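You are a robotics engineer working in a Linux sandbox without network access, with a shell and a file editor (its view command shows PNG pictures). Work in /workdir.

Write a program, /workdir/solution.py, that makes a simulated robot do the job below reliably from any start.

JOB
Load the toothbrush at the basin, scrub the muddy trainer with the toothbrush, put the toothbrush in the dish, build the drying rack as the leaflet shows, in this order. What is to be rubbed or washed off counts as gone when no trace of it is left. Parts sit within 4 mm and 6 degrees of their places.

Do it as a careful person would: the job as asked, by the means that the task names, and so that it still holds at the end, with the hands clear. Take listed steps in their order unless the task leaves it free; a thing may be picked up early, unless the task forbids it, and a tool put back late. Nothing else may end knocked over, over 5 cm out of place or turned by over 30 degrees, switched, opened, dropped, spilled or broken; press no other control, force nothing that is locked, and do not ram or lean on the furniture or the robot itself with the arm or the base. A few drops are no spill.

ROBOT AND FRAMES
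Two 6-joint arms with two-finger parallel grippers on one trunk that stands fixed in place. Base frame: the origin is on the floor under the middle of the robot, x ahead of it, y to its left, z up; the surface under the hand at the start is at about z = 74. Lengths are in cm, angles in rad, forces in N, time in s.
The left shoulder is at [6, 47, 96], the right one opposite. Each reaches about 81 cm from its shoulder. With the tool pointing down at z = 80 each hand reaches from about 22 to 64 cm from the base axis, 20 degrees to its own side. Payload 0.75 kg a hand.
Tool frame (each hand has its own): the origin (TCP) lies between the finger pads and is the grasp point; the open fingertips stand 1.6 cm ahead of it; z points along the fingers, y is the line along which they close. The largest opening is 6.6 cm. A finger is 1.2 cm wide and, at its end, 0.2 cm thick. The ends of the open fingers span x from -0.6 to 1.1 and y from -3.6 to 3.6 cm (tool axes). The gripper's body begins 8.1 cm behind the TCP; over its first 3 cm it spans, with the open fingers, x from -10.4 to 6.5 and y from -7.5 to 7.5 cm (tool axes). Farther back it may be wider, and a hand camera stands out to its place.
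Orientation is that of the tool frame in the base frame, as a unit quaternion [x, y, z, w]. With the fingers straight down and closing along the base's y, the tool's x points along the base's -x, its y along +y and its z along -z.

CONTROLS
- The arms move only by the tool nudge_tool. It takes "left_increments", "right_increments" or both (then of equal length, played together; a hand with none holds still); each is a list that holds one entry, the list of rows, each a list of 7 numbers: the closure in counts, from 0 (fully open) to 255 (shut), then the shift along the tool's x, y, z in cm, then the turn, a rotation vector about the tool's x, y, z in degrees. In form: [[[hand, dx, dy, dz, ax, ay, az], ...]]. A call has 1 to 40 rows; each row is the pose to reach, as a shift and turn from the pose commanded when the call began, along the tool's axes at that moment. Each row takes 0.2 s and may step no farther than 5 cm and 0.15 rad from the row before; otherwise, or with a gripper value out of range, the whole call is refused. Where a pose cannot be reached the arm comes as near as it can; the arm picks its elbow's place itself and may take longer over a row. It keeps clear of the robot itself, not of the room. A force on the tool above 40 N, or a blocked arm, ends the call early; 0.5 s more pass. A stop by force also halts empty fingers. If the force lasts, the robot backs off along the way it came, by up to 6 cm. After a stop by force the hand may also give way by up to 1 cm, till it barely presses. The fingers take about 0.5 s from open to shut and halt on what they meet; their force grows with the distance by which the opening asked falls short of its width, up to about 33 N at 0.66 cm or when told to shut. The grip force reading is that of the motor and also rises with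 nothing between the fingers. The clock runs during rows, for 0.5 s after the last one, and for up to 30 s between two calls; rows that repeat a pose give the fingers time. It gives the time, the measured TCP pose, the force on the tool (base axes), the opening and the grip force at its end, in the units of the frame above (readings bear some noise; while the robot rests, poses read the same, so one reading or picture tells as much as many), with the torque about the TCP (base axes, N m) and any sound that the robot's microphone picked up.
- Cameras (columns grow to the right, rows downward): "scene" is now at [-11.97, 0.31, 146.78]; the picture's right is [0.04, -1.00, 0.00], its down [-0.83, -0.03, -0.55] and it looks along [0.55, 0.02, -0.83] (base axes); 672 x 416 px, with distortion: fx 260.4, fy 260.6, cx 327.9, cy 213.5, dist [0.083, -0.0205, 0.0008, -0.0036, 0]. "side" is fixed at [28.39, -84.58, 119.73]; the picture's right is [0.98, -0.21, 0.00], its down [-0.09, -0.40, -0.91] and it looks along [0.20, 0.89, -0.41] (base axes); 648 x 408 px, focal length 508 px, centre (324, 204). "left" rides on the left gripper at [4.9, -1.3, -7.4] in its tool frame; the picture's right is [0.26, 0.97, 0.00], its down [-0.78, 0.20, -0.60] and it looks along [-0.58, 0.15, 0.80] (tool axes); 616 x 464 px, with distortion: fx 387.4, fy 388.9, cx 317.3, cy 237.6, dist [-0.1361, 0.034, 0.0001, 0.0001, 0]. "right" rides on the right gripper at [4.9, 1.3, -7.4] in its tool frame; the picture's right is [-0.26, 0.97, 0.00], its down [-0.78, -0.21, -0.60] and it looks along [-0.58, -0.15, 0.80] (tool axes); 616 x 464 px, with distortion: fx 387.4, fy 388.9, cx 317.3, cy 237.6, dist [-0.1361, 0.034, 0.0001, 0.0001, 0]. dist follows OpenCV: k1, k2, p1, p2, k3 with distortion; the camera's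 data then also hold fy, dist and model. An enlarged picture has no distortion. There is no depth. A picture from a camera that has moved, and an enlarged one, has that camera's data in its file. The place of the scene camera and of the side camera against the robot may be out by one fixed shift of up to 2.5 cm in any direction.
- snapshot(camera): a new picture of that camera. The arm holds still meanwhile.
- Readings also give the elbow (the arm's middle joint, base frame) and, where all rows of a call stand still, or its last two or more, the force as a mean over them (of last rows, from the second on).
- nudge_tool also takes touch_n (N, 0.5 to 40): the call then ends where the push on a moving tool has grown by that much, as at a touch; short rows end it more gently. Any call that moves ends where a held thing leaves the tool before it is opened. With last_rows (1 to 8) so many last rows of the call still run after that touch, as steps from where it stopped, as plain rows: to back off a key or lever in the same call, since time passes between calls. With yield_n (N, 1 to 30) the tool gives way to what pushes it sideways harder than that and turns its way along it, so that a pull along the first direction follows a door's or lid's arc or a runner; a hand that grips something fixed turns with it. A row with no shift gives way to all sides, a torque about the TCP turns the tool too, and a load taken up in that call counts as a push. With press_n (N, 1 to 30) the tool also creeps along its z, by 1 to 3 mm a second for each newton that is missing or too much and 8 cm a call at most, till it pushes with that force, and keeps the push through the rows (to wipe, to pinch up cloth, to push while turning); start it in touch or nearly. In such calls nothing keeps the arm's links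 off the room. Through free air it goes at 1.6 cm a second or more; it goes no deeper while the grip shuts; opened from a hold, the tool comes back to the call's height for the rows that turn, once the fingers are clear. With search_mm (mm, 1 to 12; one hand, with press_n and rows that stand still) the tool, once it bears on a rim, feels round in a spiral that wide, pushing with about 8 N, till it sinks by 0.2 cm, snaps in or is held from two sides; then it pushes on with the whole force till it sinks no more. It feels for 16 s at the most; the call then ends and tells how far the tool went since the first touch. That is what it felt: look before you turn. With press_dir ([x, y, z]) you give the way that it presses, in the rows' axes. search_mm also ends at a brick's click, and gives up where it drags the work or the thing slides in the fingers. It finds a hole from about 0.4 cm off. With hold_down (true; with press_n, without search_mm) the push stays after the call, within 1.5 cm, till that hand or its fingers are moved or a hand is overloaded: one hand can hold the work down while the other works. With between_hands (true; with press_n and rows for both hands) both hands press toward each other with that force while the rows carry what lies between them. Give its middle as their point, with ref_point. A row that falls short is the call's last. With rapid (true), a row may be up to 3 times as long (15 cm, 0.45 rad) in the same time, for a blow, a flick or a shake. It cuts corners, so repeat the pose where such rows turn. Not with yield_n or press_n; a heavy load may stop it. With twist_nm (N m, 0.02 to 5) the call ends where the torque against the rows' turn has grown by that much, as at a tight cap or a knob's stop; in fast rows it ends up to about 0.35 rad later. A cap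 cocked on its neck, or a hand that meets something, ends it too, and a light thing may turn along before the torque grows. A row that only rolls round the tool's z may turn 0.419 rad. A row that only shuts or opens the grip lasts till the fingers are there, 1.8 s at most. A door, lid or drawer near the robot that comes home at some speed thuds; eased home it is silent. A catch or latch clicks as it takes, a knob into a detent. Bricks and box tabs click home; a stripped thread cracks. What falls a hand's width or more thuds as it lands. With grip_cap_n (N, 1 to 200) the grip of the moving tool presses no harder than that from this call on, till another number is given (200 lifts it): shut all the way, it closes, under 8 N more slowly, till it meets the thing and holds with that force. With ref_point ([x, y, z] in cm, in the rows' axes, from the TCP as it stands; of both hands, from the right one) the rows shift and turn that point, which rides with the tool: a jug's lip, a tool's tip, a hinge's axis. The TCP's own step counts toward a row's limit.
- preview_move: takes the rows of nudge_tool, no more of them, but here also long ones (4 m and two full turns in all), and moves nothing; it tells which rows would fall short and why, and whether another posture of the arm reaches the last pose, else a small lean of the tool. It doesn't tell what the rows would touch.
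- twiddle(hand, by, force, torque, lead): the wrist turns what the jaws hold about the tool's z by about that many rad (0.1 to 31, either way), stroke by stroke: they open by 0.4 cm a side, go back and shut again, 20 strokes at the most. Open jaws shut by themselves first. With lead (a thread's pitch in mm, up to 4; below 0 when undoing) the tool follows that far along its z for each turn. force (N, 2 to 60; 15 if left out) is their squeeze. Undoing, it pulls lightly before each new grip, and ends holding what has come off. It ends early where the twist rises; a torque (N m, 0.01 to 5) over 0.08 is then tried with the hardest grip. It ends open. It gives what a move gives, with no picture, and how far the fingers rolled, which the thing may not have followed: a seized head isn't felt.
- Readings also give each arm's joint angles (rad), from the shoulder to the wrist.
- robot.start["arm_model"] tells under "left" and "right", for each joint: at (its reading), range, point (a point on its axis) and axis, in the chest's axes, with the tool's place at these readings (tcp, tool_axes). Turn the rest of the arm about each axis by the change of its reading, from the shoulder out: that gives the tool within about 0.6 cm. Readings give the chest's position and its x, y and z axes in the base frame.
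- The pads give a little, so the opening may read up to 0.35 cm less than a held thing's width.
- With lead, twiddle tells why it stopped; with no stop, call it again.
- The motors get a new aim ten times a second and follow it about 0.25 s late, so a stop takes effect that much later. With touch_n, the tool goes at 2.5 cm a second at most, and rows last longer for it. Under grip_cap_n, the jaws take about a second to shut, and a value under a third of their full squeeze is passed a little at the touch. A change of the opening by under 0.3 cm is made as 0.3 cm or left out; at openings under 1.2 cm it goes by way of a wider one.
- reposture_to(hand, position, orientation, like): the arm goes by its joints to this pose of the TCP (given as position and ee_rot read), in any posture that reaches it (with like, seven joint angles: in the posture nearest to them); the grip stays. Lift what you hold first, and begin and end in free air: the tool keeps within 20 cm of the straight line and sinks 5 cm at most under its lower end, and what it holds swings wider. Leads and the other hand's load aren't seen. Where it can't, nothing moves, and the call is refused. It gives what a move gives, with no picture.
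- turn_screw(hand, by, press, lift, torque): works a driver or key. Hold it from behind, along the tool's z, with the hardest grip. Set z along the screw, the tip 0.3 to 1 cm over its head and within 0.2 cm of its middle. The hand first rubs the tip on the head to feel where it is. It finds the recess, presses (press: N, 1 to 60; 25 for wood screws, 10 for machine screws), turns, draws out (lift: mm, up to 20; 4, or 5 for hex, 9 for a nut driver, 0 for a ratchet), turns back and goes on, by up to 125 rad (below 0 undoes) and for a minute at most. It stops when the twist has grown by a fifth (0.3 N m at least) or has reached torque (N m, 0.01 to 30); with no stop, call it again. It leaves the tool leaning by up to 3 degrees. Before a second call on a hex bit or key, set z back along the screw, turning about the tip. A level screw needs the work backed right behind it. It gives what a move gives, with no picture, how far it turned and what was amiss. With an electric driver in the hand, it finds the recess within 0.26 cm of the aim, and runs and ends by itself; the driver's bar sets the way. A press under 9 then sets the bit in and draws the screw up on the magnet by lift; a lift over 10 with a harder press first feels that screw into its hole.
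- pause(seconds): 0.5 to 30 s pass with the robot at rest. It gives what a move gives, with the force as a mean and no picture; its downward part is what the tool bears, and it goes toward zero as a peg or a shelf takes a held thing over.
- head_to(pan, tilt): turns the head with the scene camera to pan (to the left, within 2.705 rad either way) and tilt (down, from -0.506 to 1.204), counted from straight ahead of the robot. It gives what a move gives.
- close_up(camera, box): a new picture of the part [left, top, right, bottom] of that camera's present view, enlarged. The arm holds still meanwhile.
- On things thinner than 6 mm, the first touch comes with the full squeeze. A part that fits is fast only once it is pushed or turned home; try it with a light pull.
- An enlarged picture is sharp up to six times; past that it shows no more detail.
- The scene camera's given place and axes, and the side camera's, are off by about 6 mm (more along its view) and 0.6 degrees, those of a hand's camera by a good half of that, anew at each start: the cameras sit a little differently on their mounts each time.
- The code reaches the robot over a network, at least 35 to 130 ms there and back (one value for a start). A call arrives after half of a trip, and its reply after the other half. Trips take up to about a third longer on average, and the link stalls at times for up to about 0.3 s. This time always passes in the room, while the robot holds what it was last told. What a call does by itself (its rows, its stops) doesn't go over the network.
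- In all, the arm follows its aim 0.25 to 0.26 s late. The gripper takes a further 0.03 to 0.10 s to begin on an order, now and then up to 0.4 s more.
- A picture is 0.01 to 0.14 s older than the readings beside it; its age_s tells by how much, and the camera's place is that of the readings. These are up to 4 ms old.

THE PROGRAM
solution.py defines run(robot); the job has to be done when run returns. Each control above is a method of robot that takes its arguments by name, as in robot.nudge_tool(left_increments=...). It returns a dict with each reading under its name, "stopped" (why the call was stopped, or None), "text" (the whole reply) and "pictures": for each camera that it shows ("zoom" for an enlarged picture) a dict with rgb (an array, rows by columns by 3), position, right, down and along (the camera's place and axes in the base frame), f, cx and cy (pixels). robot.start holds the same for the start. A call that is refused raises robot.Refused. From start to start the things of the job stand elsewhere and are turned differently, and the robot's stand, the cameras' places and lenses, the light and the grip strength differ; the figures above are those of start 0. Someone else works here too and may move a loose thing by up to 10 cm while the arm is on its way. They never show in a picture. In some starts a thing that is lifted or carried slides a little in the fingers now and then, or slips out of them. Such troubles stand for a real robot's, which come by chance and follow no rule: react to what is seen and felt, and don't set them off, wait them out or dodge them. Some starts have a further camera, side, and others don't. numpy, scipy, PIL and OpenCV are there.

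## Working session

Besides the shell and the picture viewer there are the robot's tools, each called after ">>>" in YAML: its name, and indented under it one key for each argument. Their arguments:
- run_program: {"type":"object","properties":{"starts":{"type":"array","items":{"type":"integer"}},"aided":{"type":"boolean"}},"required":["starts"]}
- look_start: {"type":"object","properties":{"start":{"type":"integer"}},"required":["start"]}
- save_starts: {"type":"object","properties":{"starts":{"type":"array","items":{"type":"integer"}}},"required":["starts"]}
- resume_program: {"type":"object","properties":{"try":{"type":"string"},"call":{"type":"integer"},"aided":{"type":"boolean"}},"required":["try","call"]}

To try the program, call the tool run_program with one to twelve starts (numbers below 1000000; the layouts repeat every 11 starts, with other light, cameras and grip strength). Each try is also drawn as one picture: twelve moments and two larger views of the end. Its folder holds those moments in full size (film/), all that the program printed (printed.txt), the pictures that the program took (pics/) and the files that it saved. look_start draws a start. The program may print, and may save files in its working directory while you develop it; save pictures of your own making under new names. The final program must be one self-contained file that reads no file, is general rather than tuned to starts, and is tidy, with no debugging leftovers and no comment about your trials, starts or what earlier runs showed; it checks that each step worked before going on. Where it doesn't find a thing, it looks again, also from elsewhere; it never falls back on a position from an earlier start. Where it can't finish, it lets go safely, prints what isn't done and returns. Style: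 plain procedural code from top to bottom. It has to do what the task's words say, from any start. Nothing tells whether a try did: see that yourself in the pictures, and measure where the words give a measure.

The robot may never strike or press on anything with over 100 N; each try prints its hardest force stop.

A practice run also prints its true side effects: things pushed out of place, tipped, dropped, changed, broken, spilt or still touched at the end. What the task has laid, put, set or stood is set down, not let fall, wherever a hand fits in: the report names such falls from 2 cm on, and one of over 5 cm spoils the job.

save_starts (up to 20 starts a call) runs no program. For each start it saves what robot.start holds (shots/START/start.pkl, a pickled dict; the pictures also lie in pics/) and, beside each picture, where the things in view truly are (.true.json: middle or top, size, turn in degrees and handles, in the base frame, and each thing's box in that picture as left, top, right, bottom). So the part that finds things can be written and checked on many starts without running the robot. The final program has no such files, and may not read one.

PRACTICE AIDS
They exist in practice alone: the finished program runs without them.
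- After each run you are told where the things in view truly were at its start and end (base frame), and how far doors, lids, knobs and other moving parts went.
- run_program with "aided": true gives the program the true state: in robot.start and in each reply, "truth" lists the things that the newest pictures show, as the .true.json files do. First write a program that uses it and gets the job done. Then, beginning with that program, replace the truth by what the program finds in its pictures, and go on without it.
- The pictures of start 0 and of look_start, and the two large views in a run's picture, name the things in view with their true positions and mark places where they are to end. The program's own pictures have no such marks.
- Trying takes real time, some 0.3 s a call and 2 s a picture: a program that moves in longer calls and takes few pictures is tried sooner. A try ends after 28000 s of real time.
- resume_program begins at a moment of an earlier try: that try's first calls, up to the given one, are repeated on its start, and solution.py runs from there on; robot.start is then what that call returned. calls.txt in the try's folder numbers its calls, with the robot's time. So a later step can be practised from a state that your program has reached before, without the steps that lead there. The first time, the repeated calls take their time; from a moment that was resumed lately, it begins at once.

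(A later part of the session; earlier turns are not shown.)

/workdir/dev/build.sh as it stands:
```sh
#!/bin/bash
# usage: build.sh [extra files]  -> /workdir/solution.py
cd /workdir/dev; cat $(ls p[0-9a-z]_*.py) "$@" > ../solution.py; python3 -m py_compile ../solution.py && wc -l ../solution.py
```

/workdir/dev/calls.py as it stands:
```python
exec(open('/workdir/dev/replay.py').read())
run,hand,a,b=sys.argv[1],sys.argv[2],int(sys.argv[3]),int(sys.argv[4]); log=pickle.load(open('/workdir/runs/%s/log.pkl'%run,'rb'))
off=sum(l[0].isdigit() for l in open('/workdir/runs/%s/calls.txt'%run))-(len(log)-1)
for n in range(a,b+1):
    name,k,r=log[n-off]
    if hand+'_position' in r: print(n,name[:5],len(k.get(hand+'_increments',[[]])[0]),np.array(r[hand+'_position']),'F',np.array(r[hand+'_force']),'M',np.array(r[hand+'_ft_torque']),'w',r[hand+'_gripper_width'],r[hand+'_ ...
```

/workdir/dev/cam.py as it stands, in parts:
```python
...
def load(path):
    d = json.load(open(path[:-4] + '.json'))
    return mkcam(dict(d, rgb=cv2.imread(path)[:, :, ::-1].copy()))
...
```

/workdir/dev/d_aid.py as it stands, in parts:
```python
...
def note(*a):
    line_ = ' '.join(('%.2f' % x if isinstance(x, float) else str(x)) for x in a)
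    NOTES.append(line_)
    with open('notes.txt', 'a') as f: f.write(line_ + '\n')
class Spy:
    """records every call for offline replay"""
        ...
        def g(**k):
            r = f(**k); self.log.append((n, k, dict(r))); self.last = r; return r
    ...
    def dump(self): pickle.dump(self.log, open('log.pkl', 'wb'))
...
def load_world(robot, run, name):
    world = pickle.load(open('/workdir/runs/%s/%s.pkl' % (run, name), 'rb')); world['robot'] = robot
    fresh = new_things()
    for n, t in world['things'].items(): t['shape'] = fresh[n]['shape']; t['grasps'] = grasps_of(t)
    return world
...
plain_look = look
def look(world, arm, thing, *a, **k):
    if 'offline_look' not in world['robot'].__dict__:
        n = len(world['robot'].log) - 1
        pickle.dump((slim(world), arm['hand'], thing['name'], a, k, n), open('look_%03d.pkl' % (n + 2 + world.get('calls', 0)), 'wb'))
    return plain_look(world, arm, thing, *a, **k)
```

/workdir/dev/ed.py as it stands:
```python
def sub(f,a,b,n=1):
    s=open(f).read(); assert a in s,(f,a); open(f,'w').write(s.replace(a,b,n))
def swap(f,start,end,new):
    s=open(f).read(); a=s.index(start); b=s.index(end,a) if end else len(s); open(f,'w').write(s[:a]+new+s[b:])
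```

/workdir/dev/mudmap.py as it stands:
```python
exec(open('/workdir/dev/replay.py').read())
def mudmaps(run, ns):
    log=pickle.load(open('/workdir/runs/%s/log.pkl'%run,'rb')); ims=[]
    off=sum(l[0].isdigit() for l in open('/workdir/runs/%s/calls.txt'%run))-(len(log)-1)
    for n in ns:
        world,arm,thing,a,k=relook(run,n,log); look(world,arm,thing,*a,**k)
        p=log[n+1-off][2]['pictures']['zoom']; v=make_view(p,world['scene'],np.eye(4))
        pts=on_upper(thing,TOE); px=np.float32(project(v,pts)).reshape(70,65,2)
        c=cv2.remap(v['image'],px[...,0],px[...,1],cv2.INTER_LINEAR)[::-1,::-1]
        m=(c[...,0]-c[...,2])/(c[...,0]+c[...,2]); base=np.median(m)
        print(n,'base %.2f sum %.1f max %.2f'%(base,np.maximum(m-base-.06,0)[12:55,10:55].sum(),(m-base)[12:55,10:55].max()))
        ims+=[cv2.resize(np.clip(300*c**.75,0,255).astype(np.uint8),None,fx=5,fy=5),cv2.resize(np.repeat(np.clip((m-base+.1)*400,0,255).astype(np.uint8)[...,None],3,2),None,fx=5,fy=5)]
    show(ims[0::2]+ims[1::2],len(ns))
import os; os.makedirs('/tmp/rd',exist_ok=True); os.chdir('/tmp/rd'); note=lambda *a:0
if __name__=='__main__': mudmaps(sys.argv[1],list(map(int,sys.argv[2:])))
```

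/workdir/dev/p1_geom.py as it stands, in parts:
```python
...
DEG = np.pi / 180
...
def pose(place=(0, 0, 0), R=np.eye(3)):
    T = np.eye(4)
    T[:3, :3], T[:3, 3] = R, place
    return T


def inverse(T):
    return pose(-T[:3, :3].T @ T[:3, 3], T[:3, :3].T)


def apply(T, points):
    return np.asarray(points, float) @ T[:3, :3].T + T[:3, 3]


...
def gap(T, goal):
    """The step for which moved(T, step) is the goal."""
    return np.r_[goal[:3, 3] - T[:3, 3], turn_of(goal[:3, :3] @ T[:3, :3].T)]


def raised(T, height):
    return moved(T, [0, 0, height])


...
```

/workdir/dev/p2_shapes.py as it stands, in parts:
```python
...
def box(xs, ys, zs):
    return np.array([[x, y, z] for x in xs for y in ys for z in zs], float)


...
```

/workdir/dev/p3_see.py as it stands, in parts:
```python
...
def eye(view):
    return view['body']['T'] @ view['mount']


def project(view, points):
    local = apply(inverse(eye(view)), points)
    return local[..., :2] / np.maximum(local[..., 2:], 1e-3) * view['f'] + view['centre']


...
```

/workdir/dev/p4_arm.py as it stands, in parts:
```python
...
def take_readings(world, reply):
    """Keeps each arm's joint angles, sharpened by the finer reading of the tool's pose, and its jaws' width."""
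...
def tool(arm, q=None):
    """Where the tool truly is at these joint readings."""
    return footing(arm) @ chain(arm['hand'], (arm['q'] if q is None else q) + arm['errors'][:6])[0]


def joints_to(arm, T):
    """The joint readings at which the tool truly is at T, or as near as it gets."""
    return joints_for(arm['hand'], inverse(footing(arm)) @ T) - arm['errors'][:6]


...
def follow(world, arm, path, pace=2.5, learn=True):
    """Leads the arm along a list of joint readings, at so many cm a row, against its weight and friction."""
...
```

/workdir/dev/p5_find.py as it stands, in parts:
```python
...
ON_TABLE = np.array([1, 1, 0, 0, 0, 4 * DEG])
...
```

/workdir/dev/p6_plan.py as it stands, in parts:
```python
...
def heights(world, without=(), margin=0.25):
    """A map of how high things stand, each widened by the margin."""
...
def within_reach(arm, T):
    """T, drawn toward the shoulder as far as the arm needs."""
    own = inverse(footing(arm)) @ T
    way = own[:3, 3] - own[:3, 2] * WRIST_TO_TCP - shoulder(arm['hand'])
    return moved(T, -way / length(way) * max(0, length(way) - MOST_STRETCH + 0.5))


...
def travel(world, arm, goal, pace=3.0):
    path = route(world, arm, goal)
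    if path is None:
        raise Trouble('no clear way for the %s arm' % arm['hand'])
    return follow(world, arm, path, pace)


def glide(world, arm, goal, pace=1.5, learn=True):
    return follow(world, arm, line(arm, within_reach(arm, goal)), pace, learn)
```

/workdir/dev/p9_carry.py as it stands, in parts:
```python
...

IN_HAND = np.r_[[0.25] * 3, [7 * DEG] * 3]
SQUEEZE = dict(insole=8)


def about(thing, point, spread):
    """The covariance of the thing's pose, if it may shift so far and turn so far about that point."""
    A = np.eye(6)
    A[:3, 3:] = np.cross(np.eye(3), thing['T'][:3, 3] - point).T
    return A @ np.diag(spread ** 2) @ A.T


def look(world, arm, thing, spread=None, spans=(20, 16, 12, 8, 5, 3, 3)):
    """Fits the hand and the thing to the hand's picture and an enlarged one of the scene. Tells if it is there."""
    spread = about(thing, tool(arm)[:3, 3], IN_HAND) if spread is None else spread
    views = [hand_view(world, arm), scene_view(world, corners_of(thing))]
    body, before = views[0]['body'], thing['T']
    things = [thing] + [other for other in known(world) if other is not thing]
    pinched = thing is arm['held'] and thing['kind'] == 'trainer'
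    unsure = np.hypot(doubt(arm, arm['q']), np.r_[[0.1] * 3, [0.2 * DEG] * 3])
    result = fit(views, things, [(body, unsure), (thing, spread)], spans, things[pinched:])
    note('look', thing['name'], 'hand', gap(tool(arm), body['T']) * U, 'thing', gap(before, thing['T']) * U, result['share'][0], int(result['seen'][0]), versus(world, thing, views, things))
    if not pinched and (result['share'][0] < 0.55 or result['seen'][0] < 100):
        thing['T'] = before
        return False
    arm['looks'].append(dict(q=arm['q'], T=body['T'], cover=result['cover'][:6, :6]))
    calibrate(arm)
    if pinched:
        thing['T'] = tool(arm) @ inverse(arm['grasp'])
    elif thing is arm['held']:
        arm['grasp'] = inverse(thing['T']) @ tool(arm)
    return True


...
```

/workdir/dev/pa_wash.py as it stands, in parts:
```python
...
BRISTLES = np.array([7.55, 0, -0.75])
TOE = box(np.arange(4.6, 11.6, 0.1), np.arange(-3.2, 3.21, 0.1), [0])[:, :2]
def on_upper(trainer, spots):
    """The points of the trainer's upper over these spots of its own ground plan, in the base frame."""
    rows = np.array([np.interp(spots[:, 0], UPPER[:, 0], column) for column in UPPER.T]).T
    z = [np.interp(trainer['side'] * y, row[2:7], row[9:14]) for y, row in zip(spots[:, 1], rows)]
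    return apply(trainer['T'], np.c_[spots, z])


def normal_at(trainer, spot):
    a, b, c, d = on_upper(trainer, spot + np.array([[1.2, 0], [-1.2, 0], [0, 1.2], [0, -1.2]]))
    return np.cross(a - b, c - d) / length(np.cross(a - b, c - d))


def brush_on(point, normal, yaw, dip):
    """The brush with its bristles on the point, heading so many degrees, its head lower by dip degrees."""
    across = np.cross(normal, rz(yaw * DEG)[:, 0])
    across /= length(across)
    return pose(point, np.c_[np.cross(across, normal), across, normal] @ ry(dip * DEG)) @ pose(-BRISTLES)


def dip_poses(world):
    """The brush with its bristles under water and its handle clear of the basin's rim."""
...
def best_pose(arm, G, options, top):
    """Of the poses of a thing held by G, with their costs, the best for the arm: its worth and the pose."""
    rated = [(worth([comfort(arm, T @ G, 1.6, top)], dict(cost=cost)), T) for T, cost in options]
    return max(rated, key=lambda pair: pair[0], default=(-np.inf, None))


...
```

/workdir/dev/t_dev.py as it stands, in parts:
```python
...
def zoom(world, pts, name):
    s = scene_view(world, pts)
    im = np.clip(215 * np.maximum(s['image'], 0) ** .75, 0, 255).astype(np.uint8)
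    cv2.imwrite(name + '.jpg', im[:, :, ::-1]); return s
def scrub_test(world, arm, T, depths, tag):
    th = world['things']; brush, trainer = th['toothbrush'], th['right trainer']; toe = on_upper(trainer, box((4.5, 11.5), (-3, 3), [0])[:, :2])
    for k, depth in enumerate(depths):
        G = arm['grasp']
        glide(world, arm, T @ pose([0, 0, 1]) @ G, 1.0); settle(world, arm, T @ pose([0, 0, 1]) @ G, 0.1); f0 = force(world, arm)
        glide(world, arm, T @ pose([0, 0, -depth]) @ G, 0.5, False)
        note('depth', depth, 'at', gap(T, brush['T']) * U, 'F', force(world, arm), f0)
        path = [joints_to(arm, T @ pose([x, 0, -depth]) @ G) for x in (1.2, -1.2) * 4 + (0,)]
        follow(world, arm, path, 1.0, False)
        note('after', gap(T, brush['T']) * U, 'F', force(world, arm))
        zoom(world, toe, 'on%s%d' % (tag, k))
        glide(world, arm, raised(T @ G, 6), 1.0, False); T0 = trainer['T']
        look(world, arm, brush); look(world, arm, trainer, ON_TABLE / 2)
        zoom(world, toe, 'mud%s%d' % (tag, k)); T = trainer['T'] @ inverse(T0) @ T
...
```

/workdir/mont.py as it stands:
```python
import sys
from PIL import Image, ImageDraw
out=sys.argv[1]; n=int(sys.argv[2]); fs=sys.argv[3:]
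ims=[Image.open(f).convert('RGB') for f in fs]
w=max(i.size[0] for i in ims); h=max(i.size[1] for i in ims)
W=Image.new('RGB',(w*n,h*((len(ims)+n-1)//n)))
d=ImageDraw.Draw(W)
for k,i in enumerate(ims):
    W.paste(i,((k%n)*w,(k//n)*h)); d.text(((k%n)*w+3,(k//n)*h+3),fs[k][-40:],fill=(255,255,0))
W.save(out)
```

View /workdir/m.png

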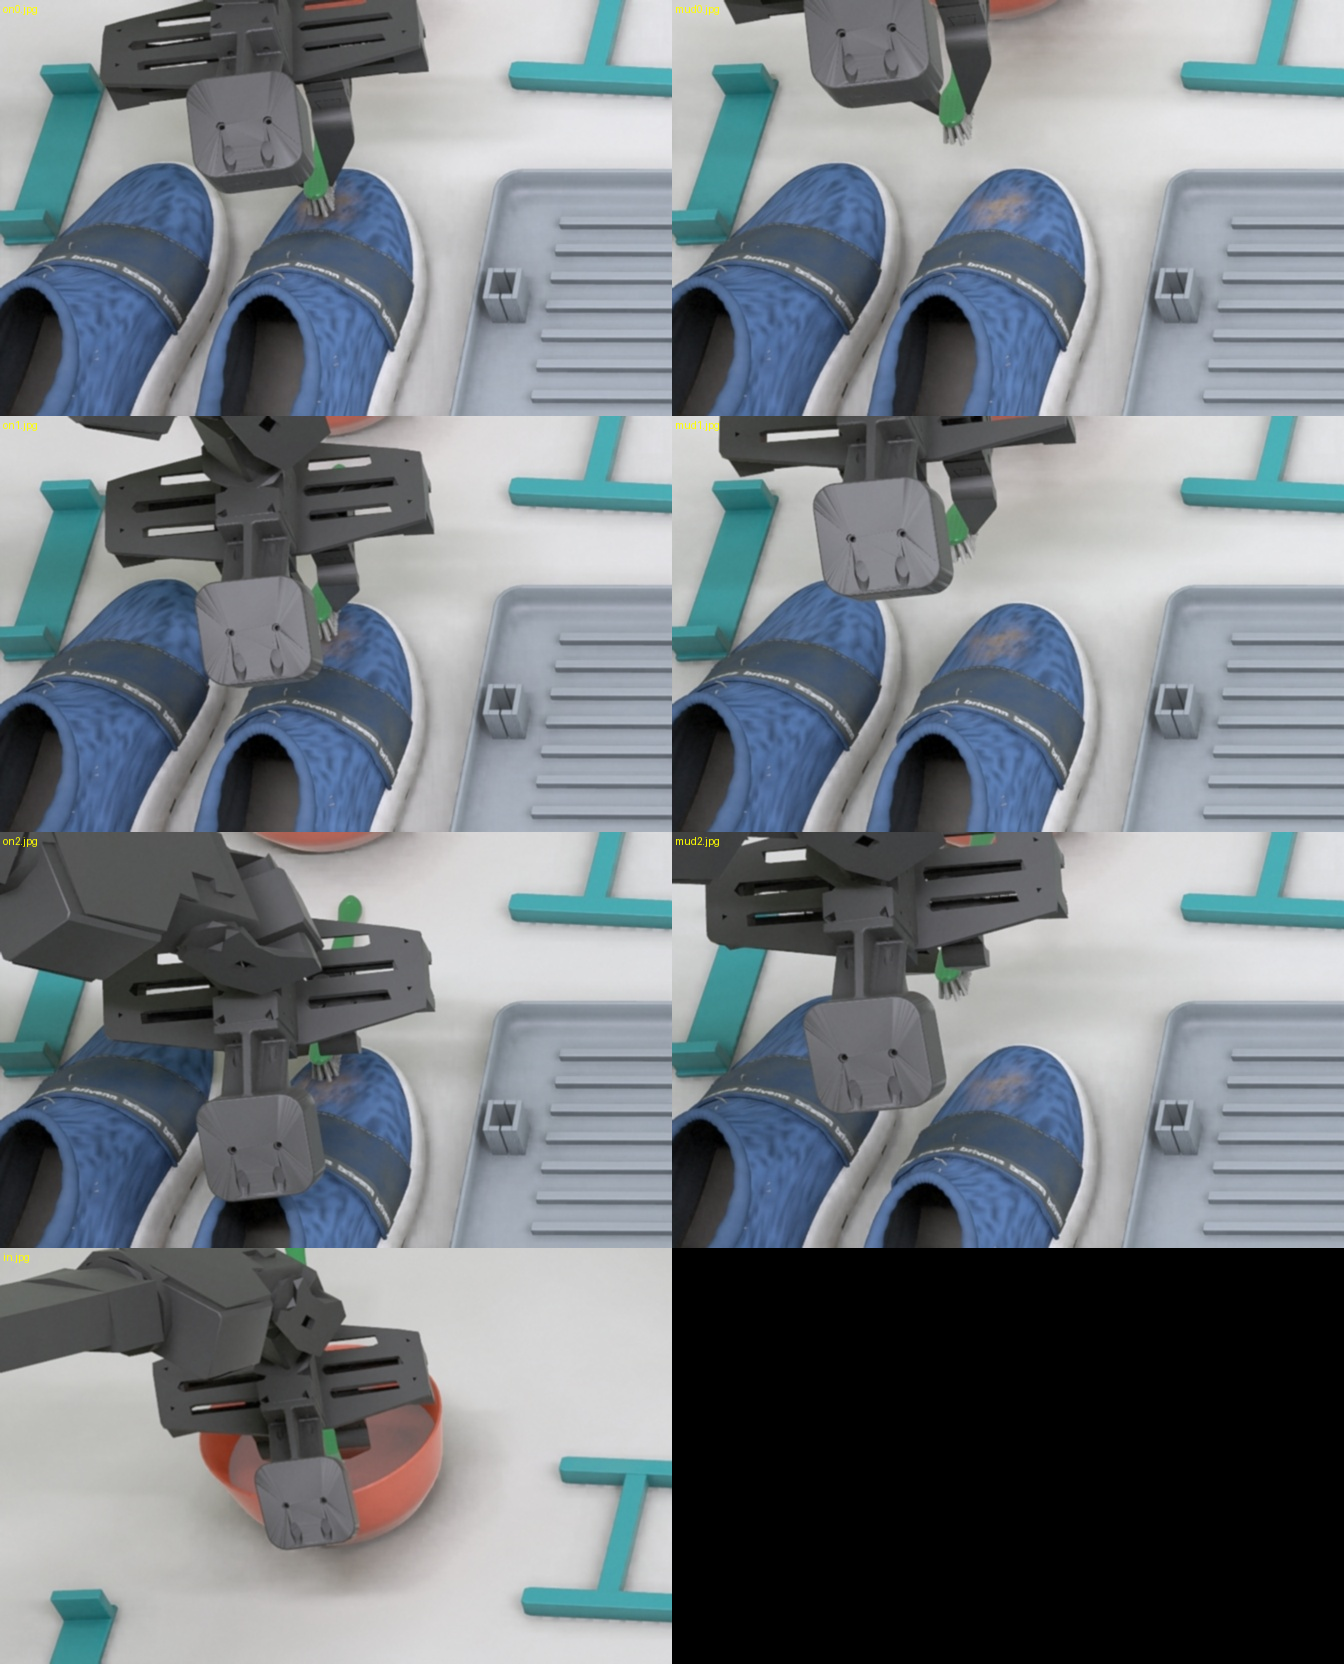

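```bash
cd /workdir/dev && python3 mudmap.py 018_start0 83 98 110; python3 calls.py 018_start0 left 71 110
```

```text
83 base -0.27 sum 101.3 max 0.42
98 base -0.28 sum 83.1 max 0.39
110 base -0.30 sum 71.3 max 0.37
71 nudge 6 [43.62 34.99 81.96] F [-9.5  2.1  5.5] M [ 0.1   0.27 -0.05] w 1.14 33.1  
72 nudge 1 [43.9  35.13 82.24] F [ 6.6 -1.4 -5.4] M [0.   0.26 0.05] w 1.14 33.1  
73 nudge 2 [43.86 34.87 81.93] F [-7.7  1.9  2.8] M [-0.01 -0.28 -0.04] w 1.14 32.6  
74 nudge 1 [43.81 34.79 81.97] F [ 9.1 -2.2 -4.7] M [-0.15 -0.25  0.04] w 1.14 32.9  
75 nudge 1 [43.71 34.84 82.  ] F [10.6 -3.6 -4.7] M [-0.08 -0.1   0.07] w 1.14 33.3  
76 nudge 6 [43.83 35.02 81.16] F [-3.3  0.5  8.8] M [ 0.08  0.3  -0.02] w 1.14 33.4  
77 nudge 23 [44.   34.95 81.14] F [10.7 -3.  -4.2] M [0.   0.25 0.05] w 1.14 32.8  
79 nudge 9 [43.78 34.86 87.07] F [-0.3  0.5 -5.5] M [-0.04 -0.22  0.03] w 1.14 33.0  
85 nudge 11 [43.33 35.15 81.43] F [2.9 0.1 4.5] M [0.07 0.24 0.08] w 1.14 32.7  
86 nudge 1 [43.31 35.17 81.66] F [10.  -3.2 -3.6] M [0.1  0.24 0.09] w 1.14 32.5  
87 nudge 1 [43.2  35.09 81.52] F [-8.8  4.3  1. ] M [-0.15 -0.11  0.02] w 1.14 33.0  
88 nudge 1 [43.21 35.1  81.47] F [-4.8  0.5  1.5] M [ 0.05 -0.04 -0.01] w 1.14 32.9  
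89 nudge 1 [43.36 35.14 81.75] F [ 5.9 -1.6 -4.3] M [0.07 0.09 0.05] w 1.14 33.2  
90 nudge 1 [43.23 35.2  81.57] F [-6.8  2.7  1.2] M [-0.06 -0.12 -0.05] w 1.14 33.3  
91 nudge 6 [43.63 35.28 80.46] F [-1.4  0.1  9.9] M [0.03 0.3  0.01] w 1.14 32.8  
92 nudge 22 [43.64 35.35 80.2 ] F [ 9.7 -3.1 -5.4] M [0.09 0.25 0.13] w 1.14 32.6  
94 nudge 10 [43.38 34.98 86.56] F [ 4.1 -1.6 -4.4] M [ 0.17  0.22 -0.02] w 1.14 33.3  
100 nudge 12 [42.12 35.76 81.32] F [ 3.4 -0.7  4. ] M [0.14 0.2  0.12] w 1.14 32.8  
101 nudge 1 [42.15 35.68 81.49] F [ 7.  -2.8 -5.6] M [ 0.04 -0.02 -0.02] w 1.14 32.8  
102 nudge 1 [42.08 35.62 81.39] F [-3.9  3.3  3. ] M [-0.09 -0.03  0.03] w 1.14 33.2  
103 nudge 7 [42.82 35.84 79.99] F [-7.   3.4  8.2] M [-0.04  0.17  0.06] w 1.14 32.9  
104 nudge 22 [42.49 35.71 79.7 ] F [ 8.2 -3.1 -4.4] M [0.15 0.21 0.12] w 1.14 33.3  
106 nudge 10 [41.95 35.43 86.3 ] F [-0.8 -0.2 -6.9] M [-0.12 -0.18 -0.08] w 1.14 32.7  
```

View /workdir/m.png

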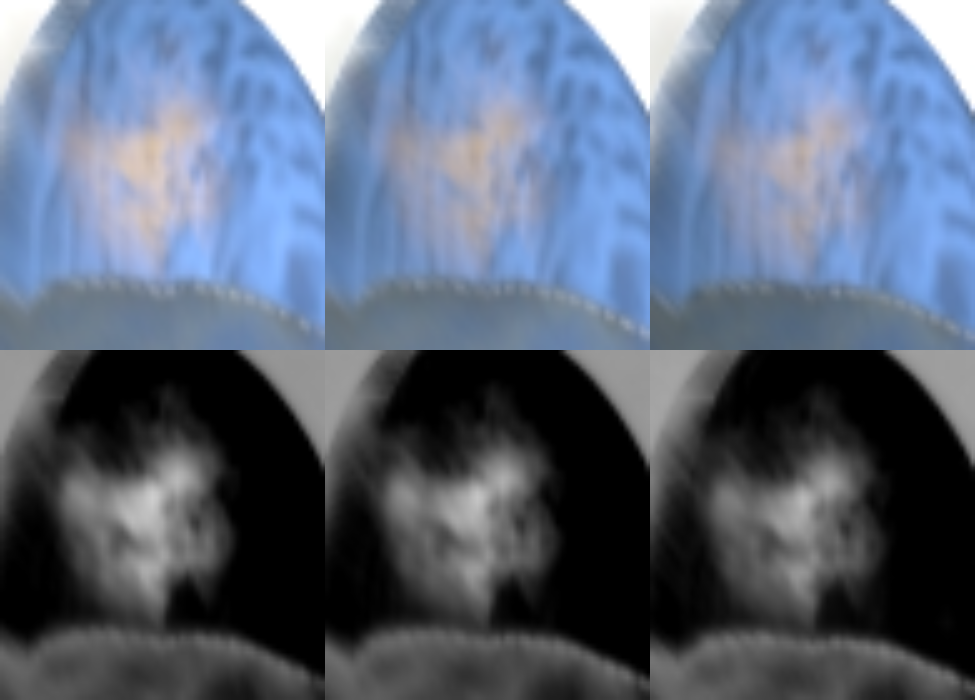

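```bash
cd /workdir/dev && python3 - <<'E'
from ed import *
swap('t_dev.py','def scrub_test',None,'''def mud(world, trainer, name):
    v = zoom(world, on_upper(trainer, box((4.5, 11.5), (-3, 3), [0])[:, :2]), name)
    px = np.float32(project(v, on_upper(trainer, TOE))).reshape(70, 65, 2)
    c = cv2.remap(v['image'], px[..., 0], px[..., 1], cv2.INTER_LINEAR)[::-1, ::-1]
    m = (c[..., 0] - c[..., 2]) / (c[..., 0] + c[..., 2]); clean = np.median(m[25:50, 48:56])
    note('MUD', name, 'core %.3f' % (m[28:45, 20:36].mean() - clean), 'clean %.3f' % clean)
def true(world, name):
    t = [t for t in world['robot'].last['truth'] if t['name'] == name][0]; return t['centre'], t['yaw'], t['tilt']
def run(robot):
    robot = Spy(robot)
    try:
        world = load_world(robot, '018_start0', 'wet'); th = world['things']; brush, trainer = th['toothbrush'], th['right trainer']
        arm = world['arms']['left']; sp = np.array([8, .3])
        def T_on(): return brush_on(on_upper(trainer, sp[None])[0], normal_at(trainer, sp), 90, 0)
        travel(world, arm, raised(T_on() @ arm['grasp'], 6)); look(world, arm, brush); mud(world, trainer, 'mud')
        for k, (depth, way) in enumerate(((.15, 's'), (.3, 's'), (.5, 's'), (.3, 'd'), (.6, 'd'))):
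            G = arm['grasp']; T = T_on()
            glide(world, arm, T @ pose([0, 0, 1]) @ G, 1.0)
            if way == 's':
                glide(world, arm, T @ pose([0, 0, -depth]) @ G, 0.5, False)
                note('depth', depth, 'at', gap(T, brush['T']) * U)
                pts = [(x, 0, -depth) for x in (1.2, -1.2) * 4 + (0,)]
            else:
                pts = [p for _ in range(6) for p in ((0, 1.2, .6), (0, 1.2, -depth), (0, -1.2, -depth), (0, -1.2, .6))][:-1]
            follow(world, arm, [joints_to(arm, T @ pose(p) @ G) for p in pts], 1.0, False)
            note('after', way, depth, (inverse(T) @ brush['T'])[:3, 3])
            zoom(world, on_upper(trainer, box((4.5, 11.5), (-3, 3), [0])[:, :2]), 'on%d' % k); note(true(world, 'muddy trainer'), true(world, 'toothbrush'))
            glide(world, arm, raised(T @ G, 6), 1.0, False)
            look(world, arm, brush); look(world, arm, trainer, ON_TABLE / 2)
            mud(world, trainer, 'mud%d' % k)
    except Trouble as e: print('TROUBLE', e)
    finally: robot.dump()
''')
E
./build.sh d_aid.py t_dev.py
```

```text
1553 ../solution.py
```

>>> resume_program:
  try: "018_start0"
  call: 70
  aided: true

```text
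start 0: the program ran to its end; ended at 176 s after 55 calls; force stops 0; side effects: green toothbrush is still touched; picture: runs/019_start0/film.png
truly, at the start (base frame, cm): toothbrush middle [51.9, 53.9, 76.0], turned 5.0 degrees; basin middle [67.3, 40.6, 77.0], turned -162.0 degrees; muddy trainer middle [35.5, 33.7, 79.3], turned 3.0 degrees; dish top [34.3, 61.7, 74.4], turned -88.0 degrees; rack tray middle [33.9, 10.9, 75.4], turned -89.0 degrees; side frame middle [63.0, 18.8, 74.6], turned 88.0 degrees; cross rail middle [37.3, -8.7, 74.9], turned -2.0 degrees; side frame middle [61.8, -2.9, 74.6], turned 92.0 degrees; cross rail middle [38.0, -15.4, 74.9], turned 0.0 degrees; washed trainer middle [35.0, 45.5, 79.3], turned 0.0 degrees; left washed insole middle [35.8, -23.7, 75.8], turned 1.0 degrees; right washed insole middle [36.0, -35.5, 75.8], turned 1.0 degrees; insole ball middle [44.9, -23.7, 75.8], turned to -0.0 degrees (shut -50.0, open 65.0); insole toe middle [50.2, -24.0, 75.8], turned to 0.0 degrees (shut -50.0, open 65.0); brush rest middle [50.0, 53.7, 75.1], turned -85.0 degrees; insole rest middle [42.4, -29.5, 74.8], turned -89.0 degrees
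truly, at the end (base frame, cm): toothbrush middle [42.0, 27.0, 85.2], turned 88.0 degrees; basin middle [67.3, 40.6, 77.0], turned -162.0 degrees; muddy trainer middle [34.0, 33.6, 79.3], turned 4.0 degrees; dish top [34.3, 61.7, 74.4], turned -88.0 degrees; rack tray middle [33.9, 10.9, 75.4], turned -89.0 degrees; side frame middle [63.0, 18.8, 74.6], turned 88.0 degrees; cross rail middle [37.3, -8.7, 74.9], turned -2.0 degrees; side frame middle [61.8, -2.9, 74.6], turned 92.0 degrees; cross rail middle [38.0, -15.4, 74.9], turned 0.0 degrees; washed trainer middle [35.0, 45.5, 79.3], turned 0.0 degrees; left washed insole middle [35.8, -23.7, 75.8], turned 1.0 degrees; right washed insole middle [36.0, -35.5, 75.8], turned 1.0 degrees; brush rest middle [50.0, 53.7, 75.1], turned -85.0 degrees; dish middle [34.3, 61.7, 74.8], turned -88.0 degrees
truly, parts that move: insole ball turns from -50 (shut) to 65 (open) degrees: -0 at the start, -0 to -0 on the way, -0 at the end; insole toe turns from -50 (shut) to 65 (open) degrees: 0 at the start, 0 to 0 on the way, 0 at the end
```

```bash
cd /workdir/runs/019_start0 && cat notes.txt printed.txt | sed 's/hand \[[^]]*\]//'; python3 /workdir/mont.py /workdir/m.png 2 on0.jpg mud0.jpg on2.jpg mud2.jpg on4.jpg mud4.jpg
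```

```text
look toothbrush  thing [-0.26  0.18 -0.68  4.04 -9.57 -2.21] 1.00 1054 #74 err [0.07 0.16 0.05] yaw 88.0/88.0 tilt 10.5/164
MUD mud core 0.404 clean -0.400
depth 0.15 at [ 0.08  0.09  0.05 -0.01  0.15 -0.12]
after s 0.15 [0.06 0.05 0.04]
([35.2, 33.7, 79.3], 4.0, 0) ([43.5, 26.9, 79.0], 88.0, 157)
look toothbrush  thing [-0.05  0.08 -0.2   2.39 -2.11 -0.95] 0.98 1045 #82 err [0.14 0.2  0.01] yaw 88.7/88.0 tilt 16.4/156
look right trainer  thing [-0.26  0.03  0.    0.   -0.    0.37] 0.83 1959 #84 err [0.1  0.08 0.  ] yaw 3.7/4.0 tilt 0.0/0
MUD mud0 core 0.377 clean -0.399
depth 0.30 at [ 0.07 -0.01  0.02 -0.29 -0.39 -0.03]
after s 0.30 [ 0.03 -0.23  0.05]
([34.9, 33.8, 79.3], 5.0, 0) ([43.5, 27.0, 78.9], 88.0, 155)
look toothbrush  thing [-0.11  0.04 -0.31  2.98 -3.33 -1.59] 0.97 1051 #92 err [ 0.13  0.21 -0.03] yaw 88.4/88.0 tilt 15.1/155
look right trainer  thing [-0.28  0.09  0.    0.   -0.    1.75] 0.81 2035 #94 err [0.11 0.07 0.  ] yaw 5.5/5.0 tilt 0.0/0
MUD mud1 core 0.326 clean -0.399
depth 0.50 at [ 0.26  0.16  0.02 -0.41 -0.61  0.42]
after s 0.50 [ 0.06  0.04 -0.08]
([34.2, 33.8, 79.3], 4.0, 0) ([42.9, 27.3, 79.0], 88.0, 152)
look toothbrush  thing [-0.11  0.01 -0.27  3.25 -2.06 -1.92] 0.97 1063 #102 err [ 0.09  0.14 -0.04] yaw 87.7/88.0 tilt 16.3/152
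look right trainer  thing [-0.71 -0.06  0.    0.   -0.   -0.78] 0.79 2088 #104 err [0.11 0.01 0.  ] yaw 4.7/4.0 tilt 0.0/0
MUD mud2 core 0.295 clean -0.398
after d 0.30 [ 0.05 -1.18  0.04]
([34.4, 33.8, 79.5], 4.0, 3) ([43.4, 27.1, 78.7], 88.0, 149)
look toothbrush  thing [-0.02  0.07 -0.28  2.35 -0.68 -1.28] 0.96 1057 #112 err [ 0.21  0.17 -0.11] yaw 88.3/88.0 tilt 17.6/149
look right trainer  thing [-0.05 -0.04 -0.    0.   -0.    0.06] 0.83 2115 #114 err [0.15 0.07 0.  ] yaw 4.7/5.0 tilt 0.0/0
MUD mud3 core 0.106 clean -0.396
after d 0.60 [-0.06 -1.07 -0.09]
([34.4, 33.6, 79.6], 4.0, 4) ([43.0, 27.0, 78.7], 88.0, 148)
look toothbrush  thing [-0.15  0.09 -0.2   2.13  8.19 -0.91] 0.99 1040 #122 err [ 0.14  0.29 -0.13] yaw 88.5/88.0 tilt 26.0/148
look right trainer  thing [-0.1  -0.11 -0.    0.   -0.   -0.13] 0.84 2143 #124 err [0.15 0.06 0.  ] yaw 4.6/4.0 tilt 0.0/0
MUD mud4 core 0.109 clean -0.398
```

View /workdir/m.png

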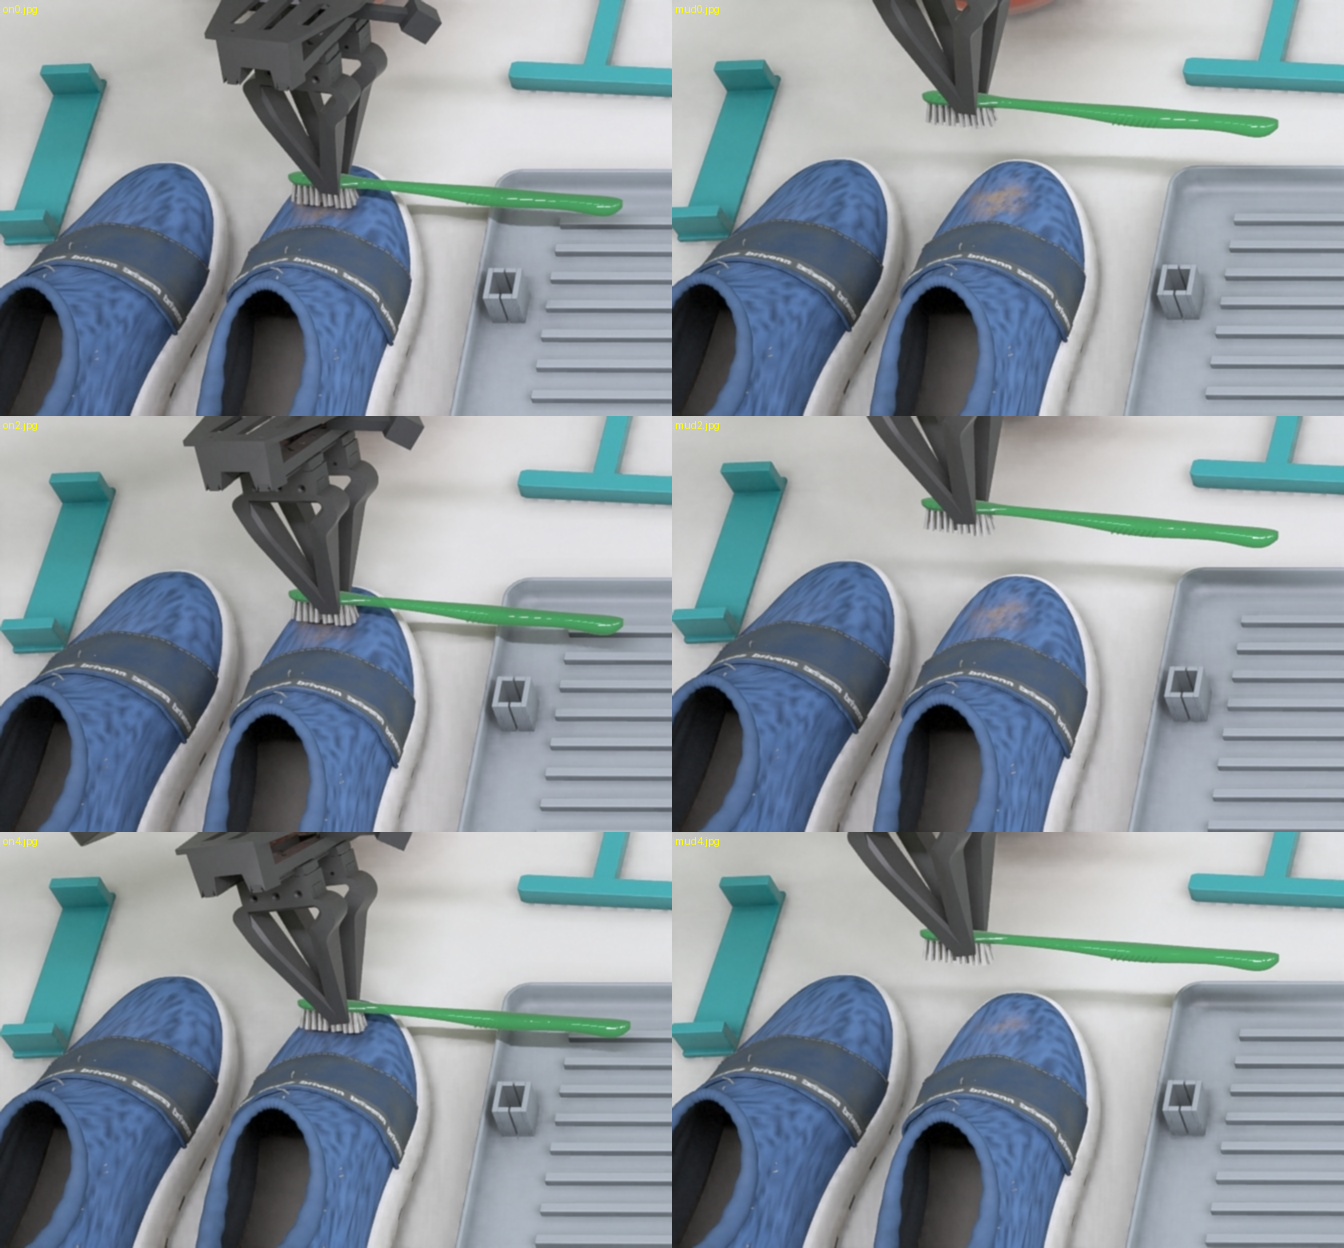

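```bash
cd /workdir/dev && python3 - <<'E'
exec(open('/workdir/dev/replay.py').read())
for n in (74,84,94,104,114,124):
    w=pickle.load(open('/workdir/runs/019_start0/look_%03d.pkl'%n,'rb'))[0]; a=w['arms']['left']; G=a['grasp']
    print(n,'bristles in tool',apply(inverse(G),BRISTLES),'handle',inverse(G)[:3,0],'side',inverse(G)[:3,1],a['width'])
E
python3 - <<'E'
import sys; sys.path.insert(0,'/workdir/dev')
from ed import *
import os; os.chdir('/workdir/dev')
sub('p9_carry.py','''IN_HAND = np.r_[[0.25] * 3, [7 * DEG] * 3]
''','''IN_HAND = np.r_[[0.25] * 3, [7 * DEG] * 3]
BY_THE_HEAD = np.array([0.25, 0.1, 0.25, 0.3 * DEG, 9 * DEG, 2 * DEG])
''')
swap('p9_carry.py','def about','def look','''def about(thing, T, spread):
    """The covariance of the thing's pose, if it may shift so far along the axes of T and turn so far about them."""
    A = np.kron(np.eye(2), T[:3, :3])
    A[:3, 3:] = np.cross(T[:3, :3].T, thing['T'][:3, 3] - T[:3, 3]).T
    return A @ np.diag(spread ** 2) @ A.T


''')
sub('p9_carry.py',"about(thing, tool(arm)[:3, 3], IN_HAND) if spread","about(thing, tool(arm), BY_THE_HEAD if thing['kind'] == 'brush' else IN_HAND) if spread")
swap('t_dev.py','def run(robot)',None,'''def run(robot):
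    robot = Spy(robot)
    try:
        world = load_world(robot, '018_start0', 'wet'); th = world['things']; brush, trainer = th['toothbrush'], th['right trainer']
        arm = world['arms']['left']; sp = np.array([8, .3])
        arm['grasp'] = [g for g in brush['grasps'] if abs(g['G'][0, 2] - .087) < .01 and g['G'][0, 0] < 0][0]['G']; take_readings(world, robot.start)
        def T_on(): return brush_on(on_upper(trainer, sp[None])[0], normal_at(trainer, sp), 90, 0)
        travel(world, arm, raised(T_on() @ arm['grasp'], 6)); look(world, arm, brush); mud(world, trainer, 'mud')
        G = arm['grasp']
        for k, depth in enumerate((.15, .3, .3, .3, .3, 'dip', .3, .3)):
            if depth == 'dip':
                top = heights(world, [brush]); T = best_pose(arm, arm['grasp'], dip_poses(world), top)[1]
                travel(world, arm, within_reach(arm, raised(T @ arm['grasp'], 6))); glide(world, arm, T @ arm['grasp'], 1.0); robot.pause(seconds=2); glide(world, arm, raised(T @ arm['grasp'], 6), 1.0)
                travel(world, arm, raised(T_on() @ G, 6)); continue
            T = T_on()
            glide(world, arm, T @ pose([0, 0, 1]) @ G, 1.0)
            pts = [p for _ in range(4) for p in ((0, 1.2, .6), (0, 1.2, -depth), (0, -1.2, -depth), (0, -1.2, .6))][:-1]
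            follow(world, arm, [joints_to(arm, T @ pose(p) @ G) for p in pts], 1.0, False)
            note('after', depth, (inverse(T) @ tool(arm) @ inverse(G))[:3, 3])
            zoom(world, on_upper(trainer, box((4.5, 11.5), (-3, 3), [0])[:, :2]), 'on%d' % k); note(true(world, 'muddy trainer'), true(world, 'toothbrush'))
            glide(world, arm, raised(T @ G, 6), 1.0, False)
            look(world, arm, brush); look(world, arm, trainer, ON_TABLE / 2); note('bristles', apply(inverse(arm['grasp']), BRISTLES), inverse(arm['grasp'])[:3, 0])
            mud(world, trainer, 'mud%d' % k)
    except Trouble as e: print('TROUBLE', e)
    finally: robot.dump()
''')
E
./build.sh d_aid.py t_dev.py
```

```text
74 bristles in tool [-0.23  0.04  2.15] handle [-0.99  0.01  0.15] side [ 0.01  1.   -0.06] 1.14
84 bristles in tool [-0.42 -0.13  2.22] handle [-1.    0.01  0.03] side [0.01 0.99 0.15] 1.14
94 bristles in tool [-0.49 -0.19  2.1 ] handle [-1.    0.01 -0.03] side [0.   0.98 0.2 ] 1.14
104 bristles in tool [-0.52 -0.24  1.88] handle [-1.    0.01 -0.09] side [-0.01  0.97  0.24] 1.14
114 bristles in tool [-0.58 -0.32  1.77] handle [-0.99  0.01 -0.14] side [-0.02  0.97  0.25] 1.14
124 bristles in tool [-0.64 -0.18  1.72] handle [-0.98  0.01 -0.18] side [-0.    0.99  0.11] 1.14
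1555 ../solution.py
```

>>> resume_program:
  try: "018_start0"
  call: 70
  aided: true

```text
start 0: the program ran to its end; ended at 211 s after 73 calls; force stops 0; side effects: green toothbrush is still touched; picture: runs/020_start0/film.png
truly, at the start (base frame, cm): toothbrush middle [51.9, 53.9, 76.0], turned 5.0 degrees; basin middle [67.3, 40.6, 77.0], turned -162.0 degrees; muddy trainer middle [35.5, 33.7, 79.3], turned 3.0 degrees; dish top [34.3, 61.7, 74.4], turned -88.0 degrees; rack tray middle [33.9, 10.9, 75.4], turned -89.0 degrees; side frame middle [63.0, 18.8, 74.6], turned 88.0 degrees; cross rail middle [37.3, -8.7, 74.9], turned -2.0 degrees; side frame middle [61.8, -2.9, 74.6], turned 92.0 degrees; cross rail middle [38.0, -15.4, 74.9], turned 0.0 degrees; washed trainer middle [35.0, 45.5, 79.3], turned 0.0 degrees; left washed insole middle [35.8, -23.7, 75.8], turned 1.0 degrees; right washed insole middle [36.0, -35.5, 75.8], turned 1.0 degrees; insole ball middle [44.9, -23.7, 75.8], turned to -0.0 degrees (shut -50.0, open 65.0); insole toe middle [50.2, -24.0, 75.8], turned to 0.0 degrees (shut -50.0, open 65.0); brush rest middle [50.0, 53.7, 75.1], turned -85.0 degrees; insole rest middle [42.4, -29.5, 74.8], turned -89.0 degrees
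truly, at the end (base frame, cm): toothbrush middle [43.5, 26.9, 85.1], turned 88.0 degrees; basin middle [67.3, 40.6, 77.0], turned -162.0 degrees; muddy trainer middle [35.3, 33.7, 79.3], turned 4.0 degrees; dish top [34.3, 61.7, 74.4], turned -88.0 degrees; rack tray middle [33.9, 10.9, 75.4], turned -89.0 degrees; side frame middle [63.0, 18.8, 74.6], turned 88.0 degrees; cross rail middle [37.3, -8.7, 74.9], turned -2.0 degrees; side frame middle [61.8, -2.9, 74.6], turned 92.0 degrees; cross rail middle [38.0, -15.4, 74.9], turned 0.0 degrees; washed trainer middle [35.0, 45.5, 79.3], turned 0.0 degrees; left washed insole middle [35.8, -23.7, 75.8], turned 1.0 degrees; right washed insole middle [36.0, -35.5, 75.8], turned 1.0 degrees; brush rest middle [50.0, 53.7, 75.1], turned -85.0 degrees; dish middle [34.3, 61.7, 74.8], turned -88.0 degrees
truly, parts that move: insole ball turns from -50 (shut) to 65 (open) degrees: -0 at the start, -0 to -0 on the way, -0 at the end; insole toe turns from -50 (shut) to 65 (open) degrees: 0 at the start, 0 to 0 on the way, 0 at the end
```

```bash
cd /workdir/runs/020_start0 && cat notes.txt printed.txt | sed 's/hand \[[^]]*\]//'; python3 /workdir/mont.py /workdir/m.png 2 mud1.jpg mud2.jpg mud4.jpg mud7.jpg
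```

```text
look toothbrush  thing [-0.02  0.18 -0.04  0.84 -0.02 -0.01] 0.96 1060 #74 err [-0.02  0.13  0.01] yaw 89.5/89.0 tilt 18.3/162
MUD mud core 0.404 clean -0.400
after 0.15 [-0.01 -1.14 -0.02]
([35.5, 33.7, 79.3], 3.0, 1) ([44.7, 26.8, 78.5], 89.0, 161)
look toothbrush  thing [-0.01 -0.01 -0.18  2.22 -0.02 -0.44] 0.96 1046 #81 err [0.08 0.14 0.06] yaw 89.3/89.0 tilt 17.9/162
look right trainer  thing [-0.02 -0.    0.    0.   -0.    0.17] 0.88 1796 #83 err [0.14 0.06 0.  ] yaw 3.5/3.0 tilt 0.0/0
bristles [-0.39  0.01  2.24] [-1.    0.01  0.04]
MUD mud0 core 0.356 clean -0.400
after 0.30 [ 0.02 -1.17 -0.17]
([35.5, 33.7, 79.4], 4.0, 1) ([44.7, 26.9, 78.4], 88.0, 160)
look toothbrush  thing [-0.02  0.05  0.03  0.61  0.02 -0.41] 0.95 1048 #90 err [ 0.07  0.21 -0.02] yaw 88.6/88.0 tilt 18.6/161
look right trainer  thing [-0.01 -0.01  0.    0.   -0.    0.16] 0.90 1793 #92 err [0.12 0.04 0.  ] yaw 3.7/4.0 tilt 0.0/0
bristles [-0.43  0.01  2.14] [-1.    0.    0.03]
MUD mud1 core 0.321 clean -0.401
after 0.30 [ 0.07 -1.18 -0.07]
([35.4, 33.7, 79.3], 4.0, 0) ([44.7, 27.0, 78.6], 89.0, 161)
look toothbrush  thing [-0.01  0.01  0.    0.2   0.01 -0.07] 0.96 1042 #99 err [0.07 0.13 0.05] yaw 88.9/89.0 tilt 18.2/161
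look right trainer  thing [-0.02  0.    0.    0.   -0.    0.07] 0.89 1800 #101 err [0.1  0.04 0.  ] yaw 3.7/4.0 tilt 0.0/0
bristles [-0.45  0.02  2.12] [-1.    0.    0.03]
MUD mud2 core 0.278 clean -0.401
after 0.30 [ 0.01 -1.22 -0.18]
([35.5, 33.7, 79.4], 4.0, 1) ([44.7, 26.9, 78.4], 88.0, 161)
look toothbrush  thing [ 0.01  0.    0.02  0.14  0.01 -0.09] 0.96 1048 #108 err [ 0.03  0.22 -0.02] yaw 88.8/89.0 tilt 18.1/161
look right trainer  thing [-0.02 -0.01  0.    0.   -0.    0.11] 0.88 1798 #110 err [0.08 0.04 0.  ] yaw 3.8/4.0 tilt 0.0/0
bristles [-0.46  0.01  2.07] [-1.    0.    0.02]
MUD mud3 core 0.200 clean -0.401
after 0.30 [-0.03 -1.08 -0.26]
([35.4, 33.7, 79.3], 4.0, 1) ([44.5, 26.9, 78.4], 88.0, 161)
look toothbrush  thing [ 0.02  0.01  0.04  0.27  0.01 -0.15] 0.96 1039 #117 err [0.02 0.15 0.03] yaw 88.6/89.0 tilt 18.7/161
look right trainer  thing [-0.03 -0.01  0.    0.   -0.    0.12] 0.88 1818 #119 err [0.05 0.03 0.  ] yaw 4.0/4.0 tilt 0.0/0
bristles [-0.47  0.01  2.  ] [-1.    0.    0.02]
MUD mud4 core 0.104 clean -0.402
after 0.30 [-0.23 -1.06 -0.2 ]
([35.3, 33.7, 79.3], 4.0, 0) ([44.5, 26.7, 78.5], 88.0, 161)
look toothbrush  thing [-0.    0.01 -0.04  0.25 -0.   -0.02] 0.96 1040 #131 err [-0.    0.22 -0.  ] yaw 88.4/88.0 tilt 18.7/161
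look right trainer  thing [-0.04  0.01  0.    0.   -0.    0.14] 0.90 1784 #133 err [0.11 0.04 0.  ] yaw 4.1/4.0 tilt 0.0/0
bristles [-0.48  0.01  2.  ] [-1.    0.    0.01]
MUD mud6 core 0.103 clean -0.401
after 0.30 [-0.09 -1.12 -0.14]
([35.3, 33.7, 79.3], 4.0, 0) ([44.5, 26.9, 78.5], 88.0, 161)
look toothbrush  thing [ 0.01  0.01 -0.01  0.21 -0.01  0.08] 0.96 1047 #140 err [ 0.05  0.21 -0.02] yaw 88.4/88.0 tilt 18.4/161
look right trainer  thing [-0.03 -0.    0.    0.   -0.    0.11] 0.89 1791 #142 err [0.08 0.03 0.  ] yaw 4.2/4.0 tilt 0.0/0
bristles [-0.48  0.01  1.99] [-1.    0.01  0.01]
MUD mud7 core 0.068 clean -0.398
```

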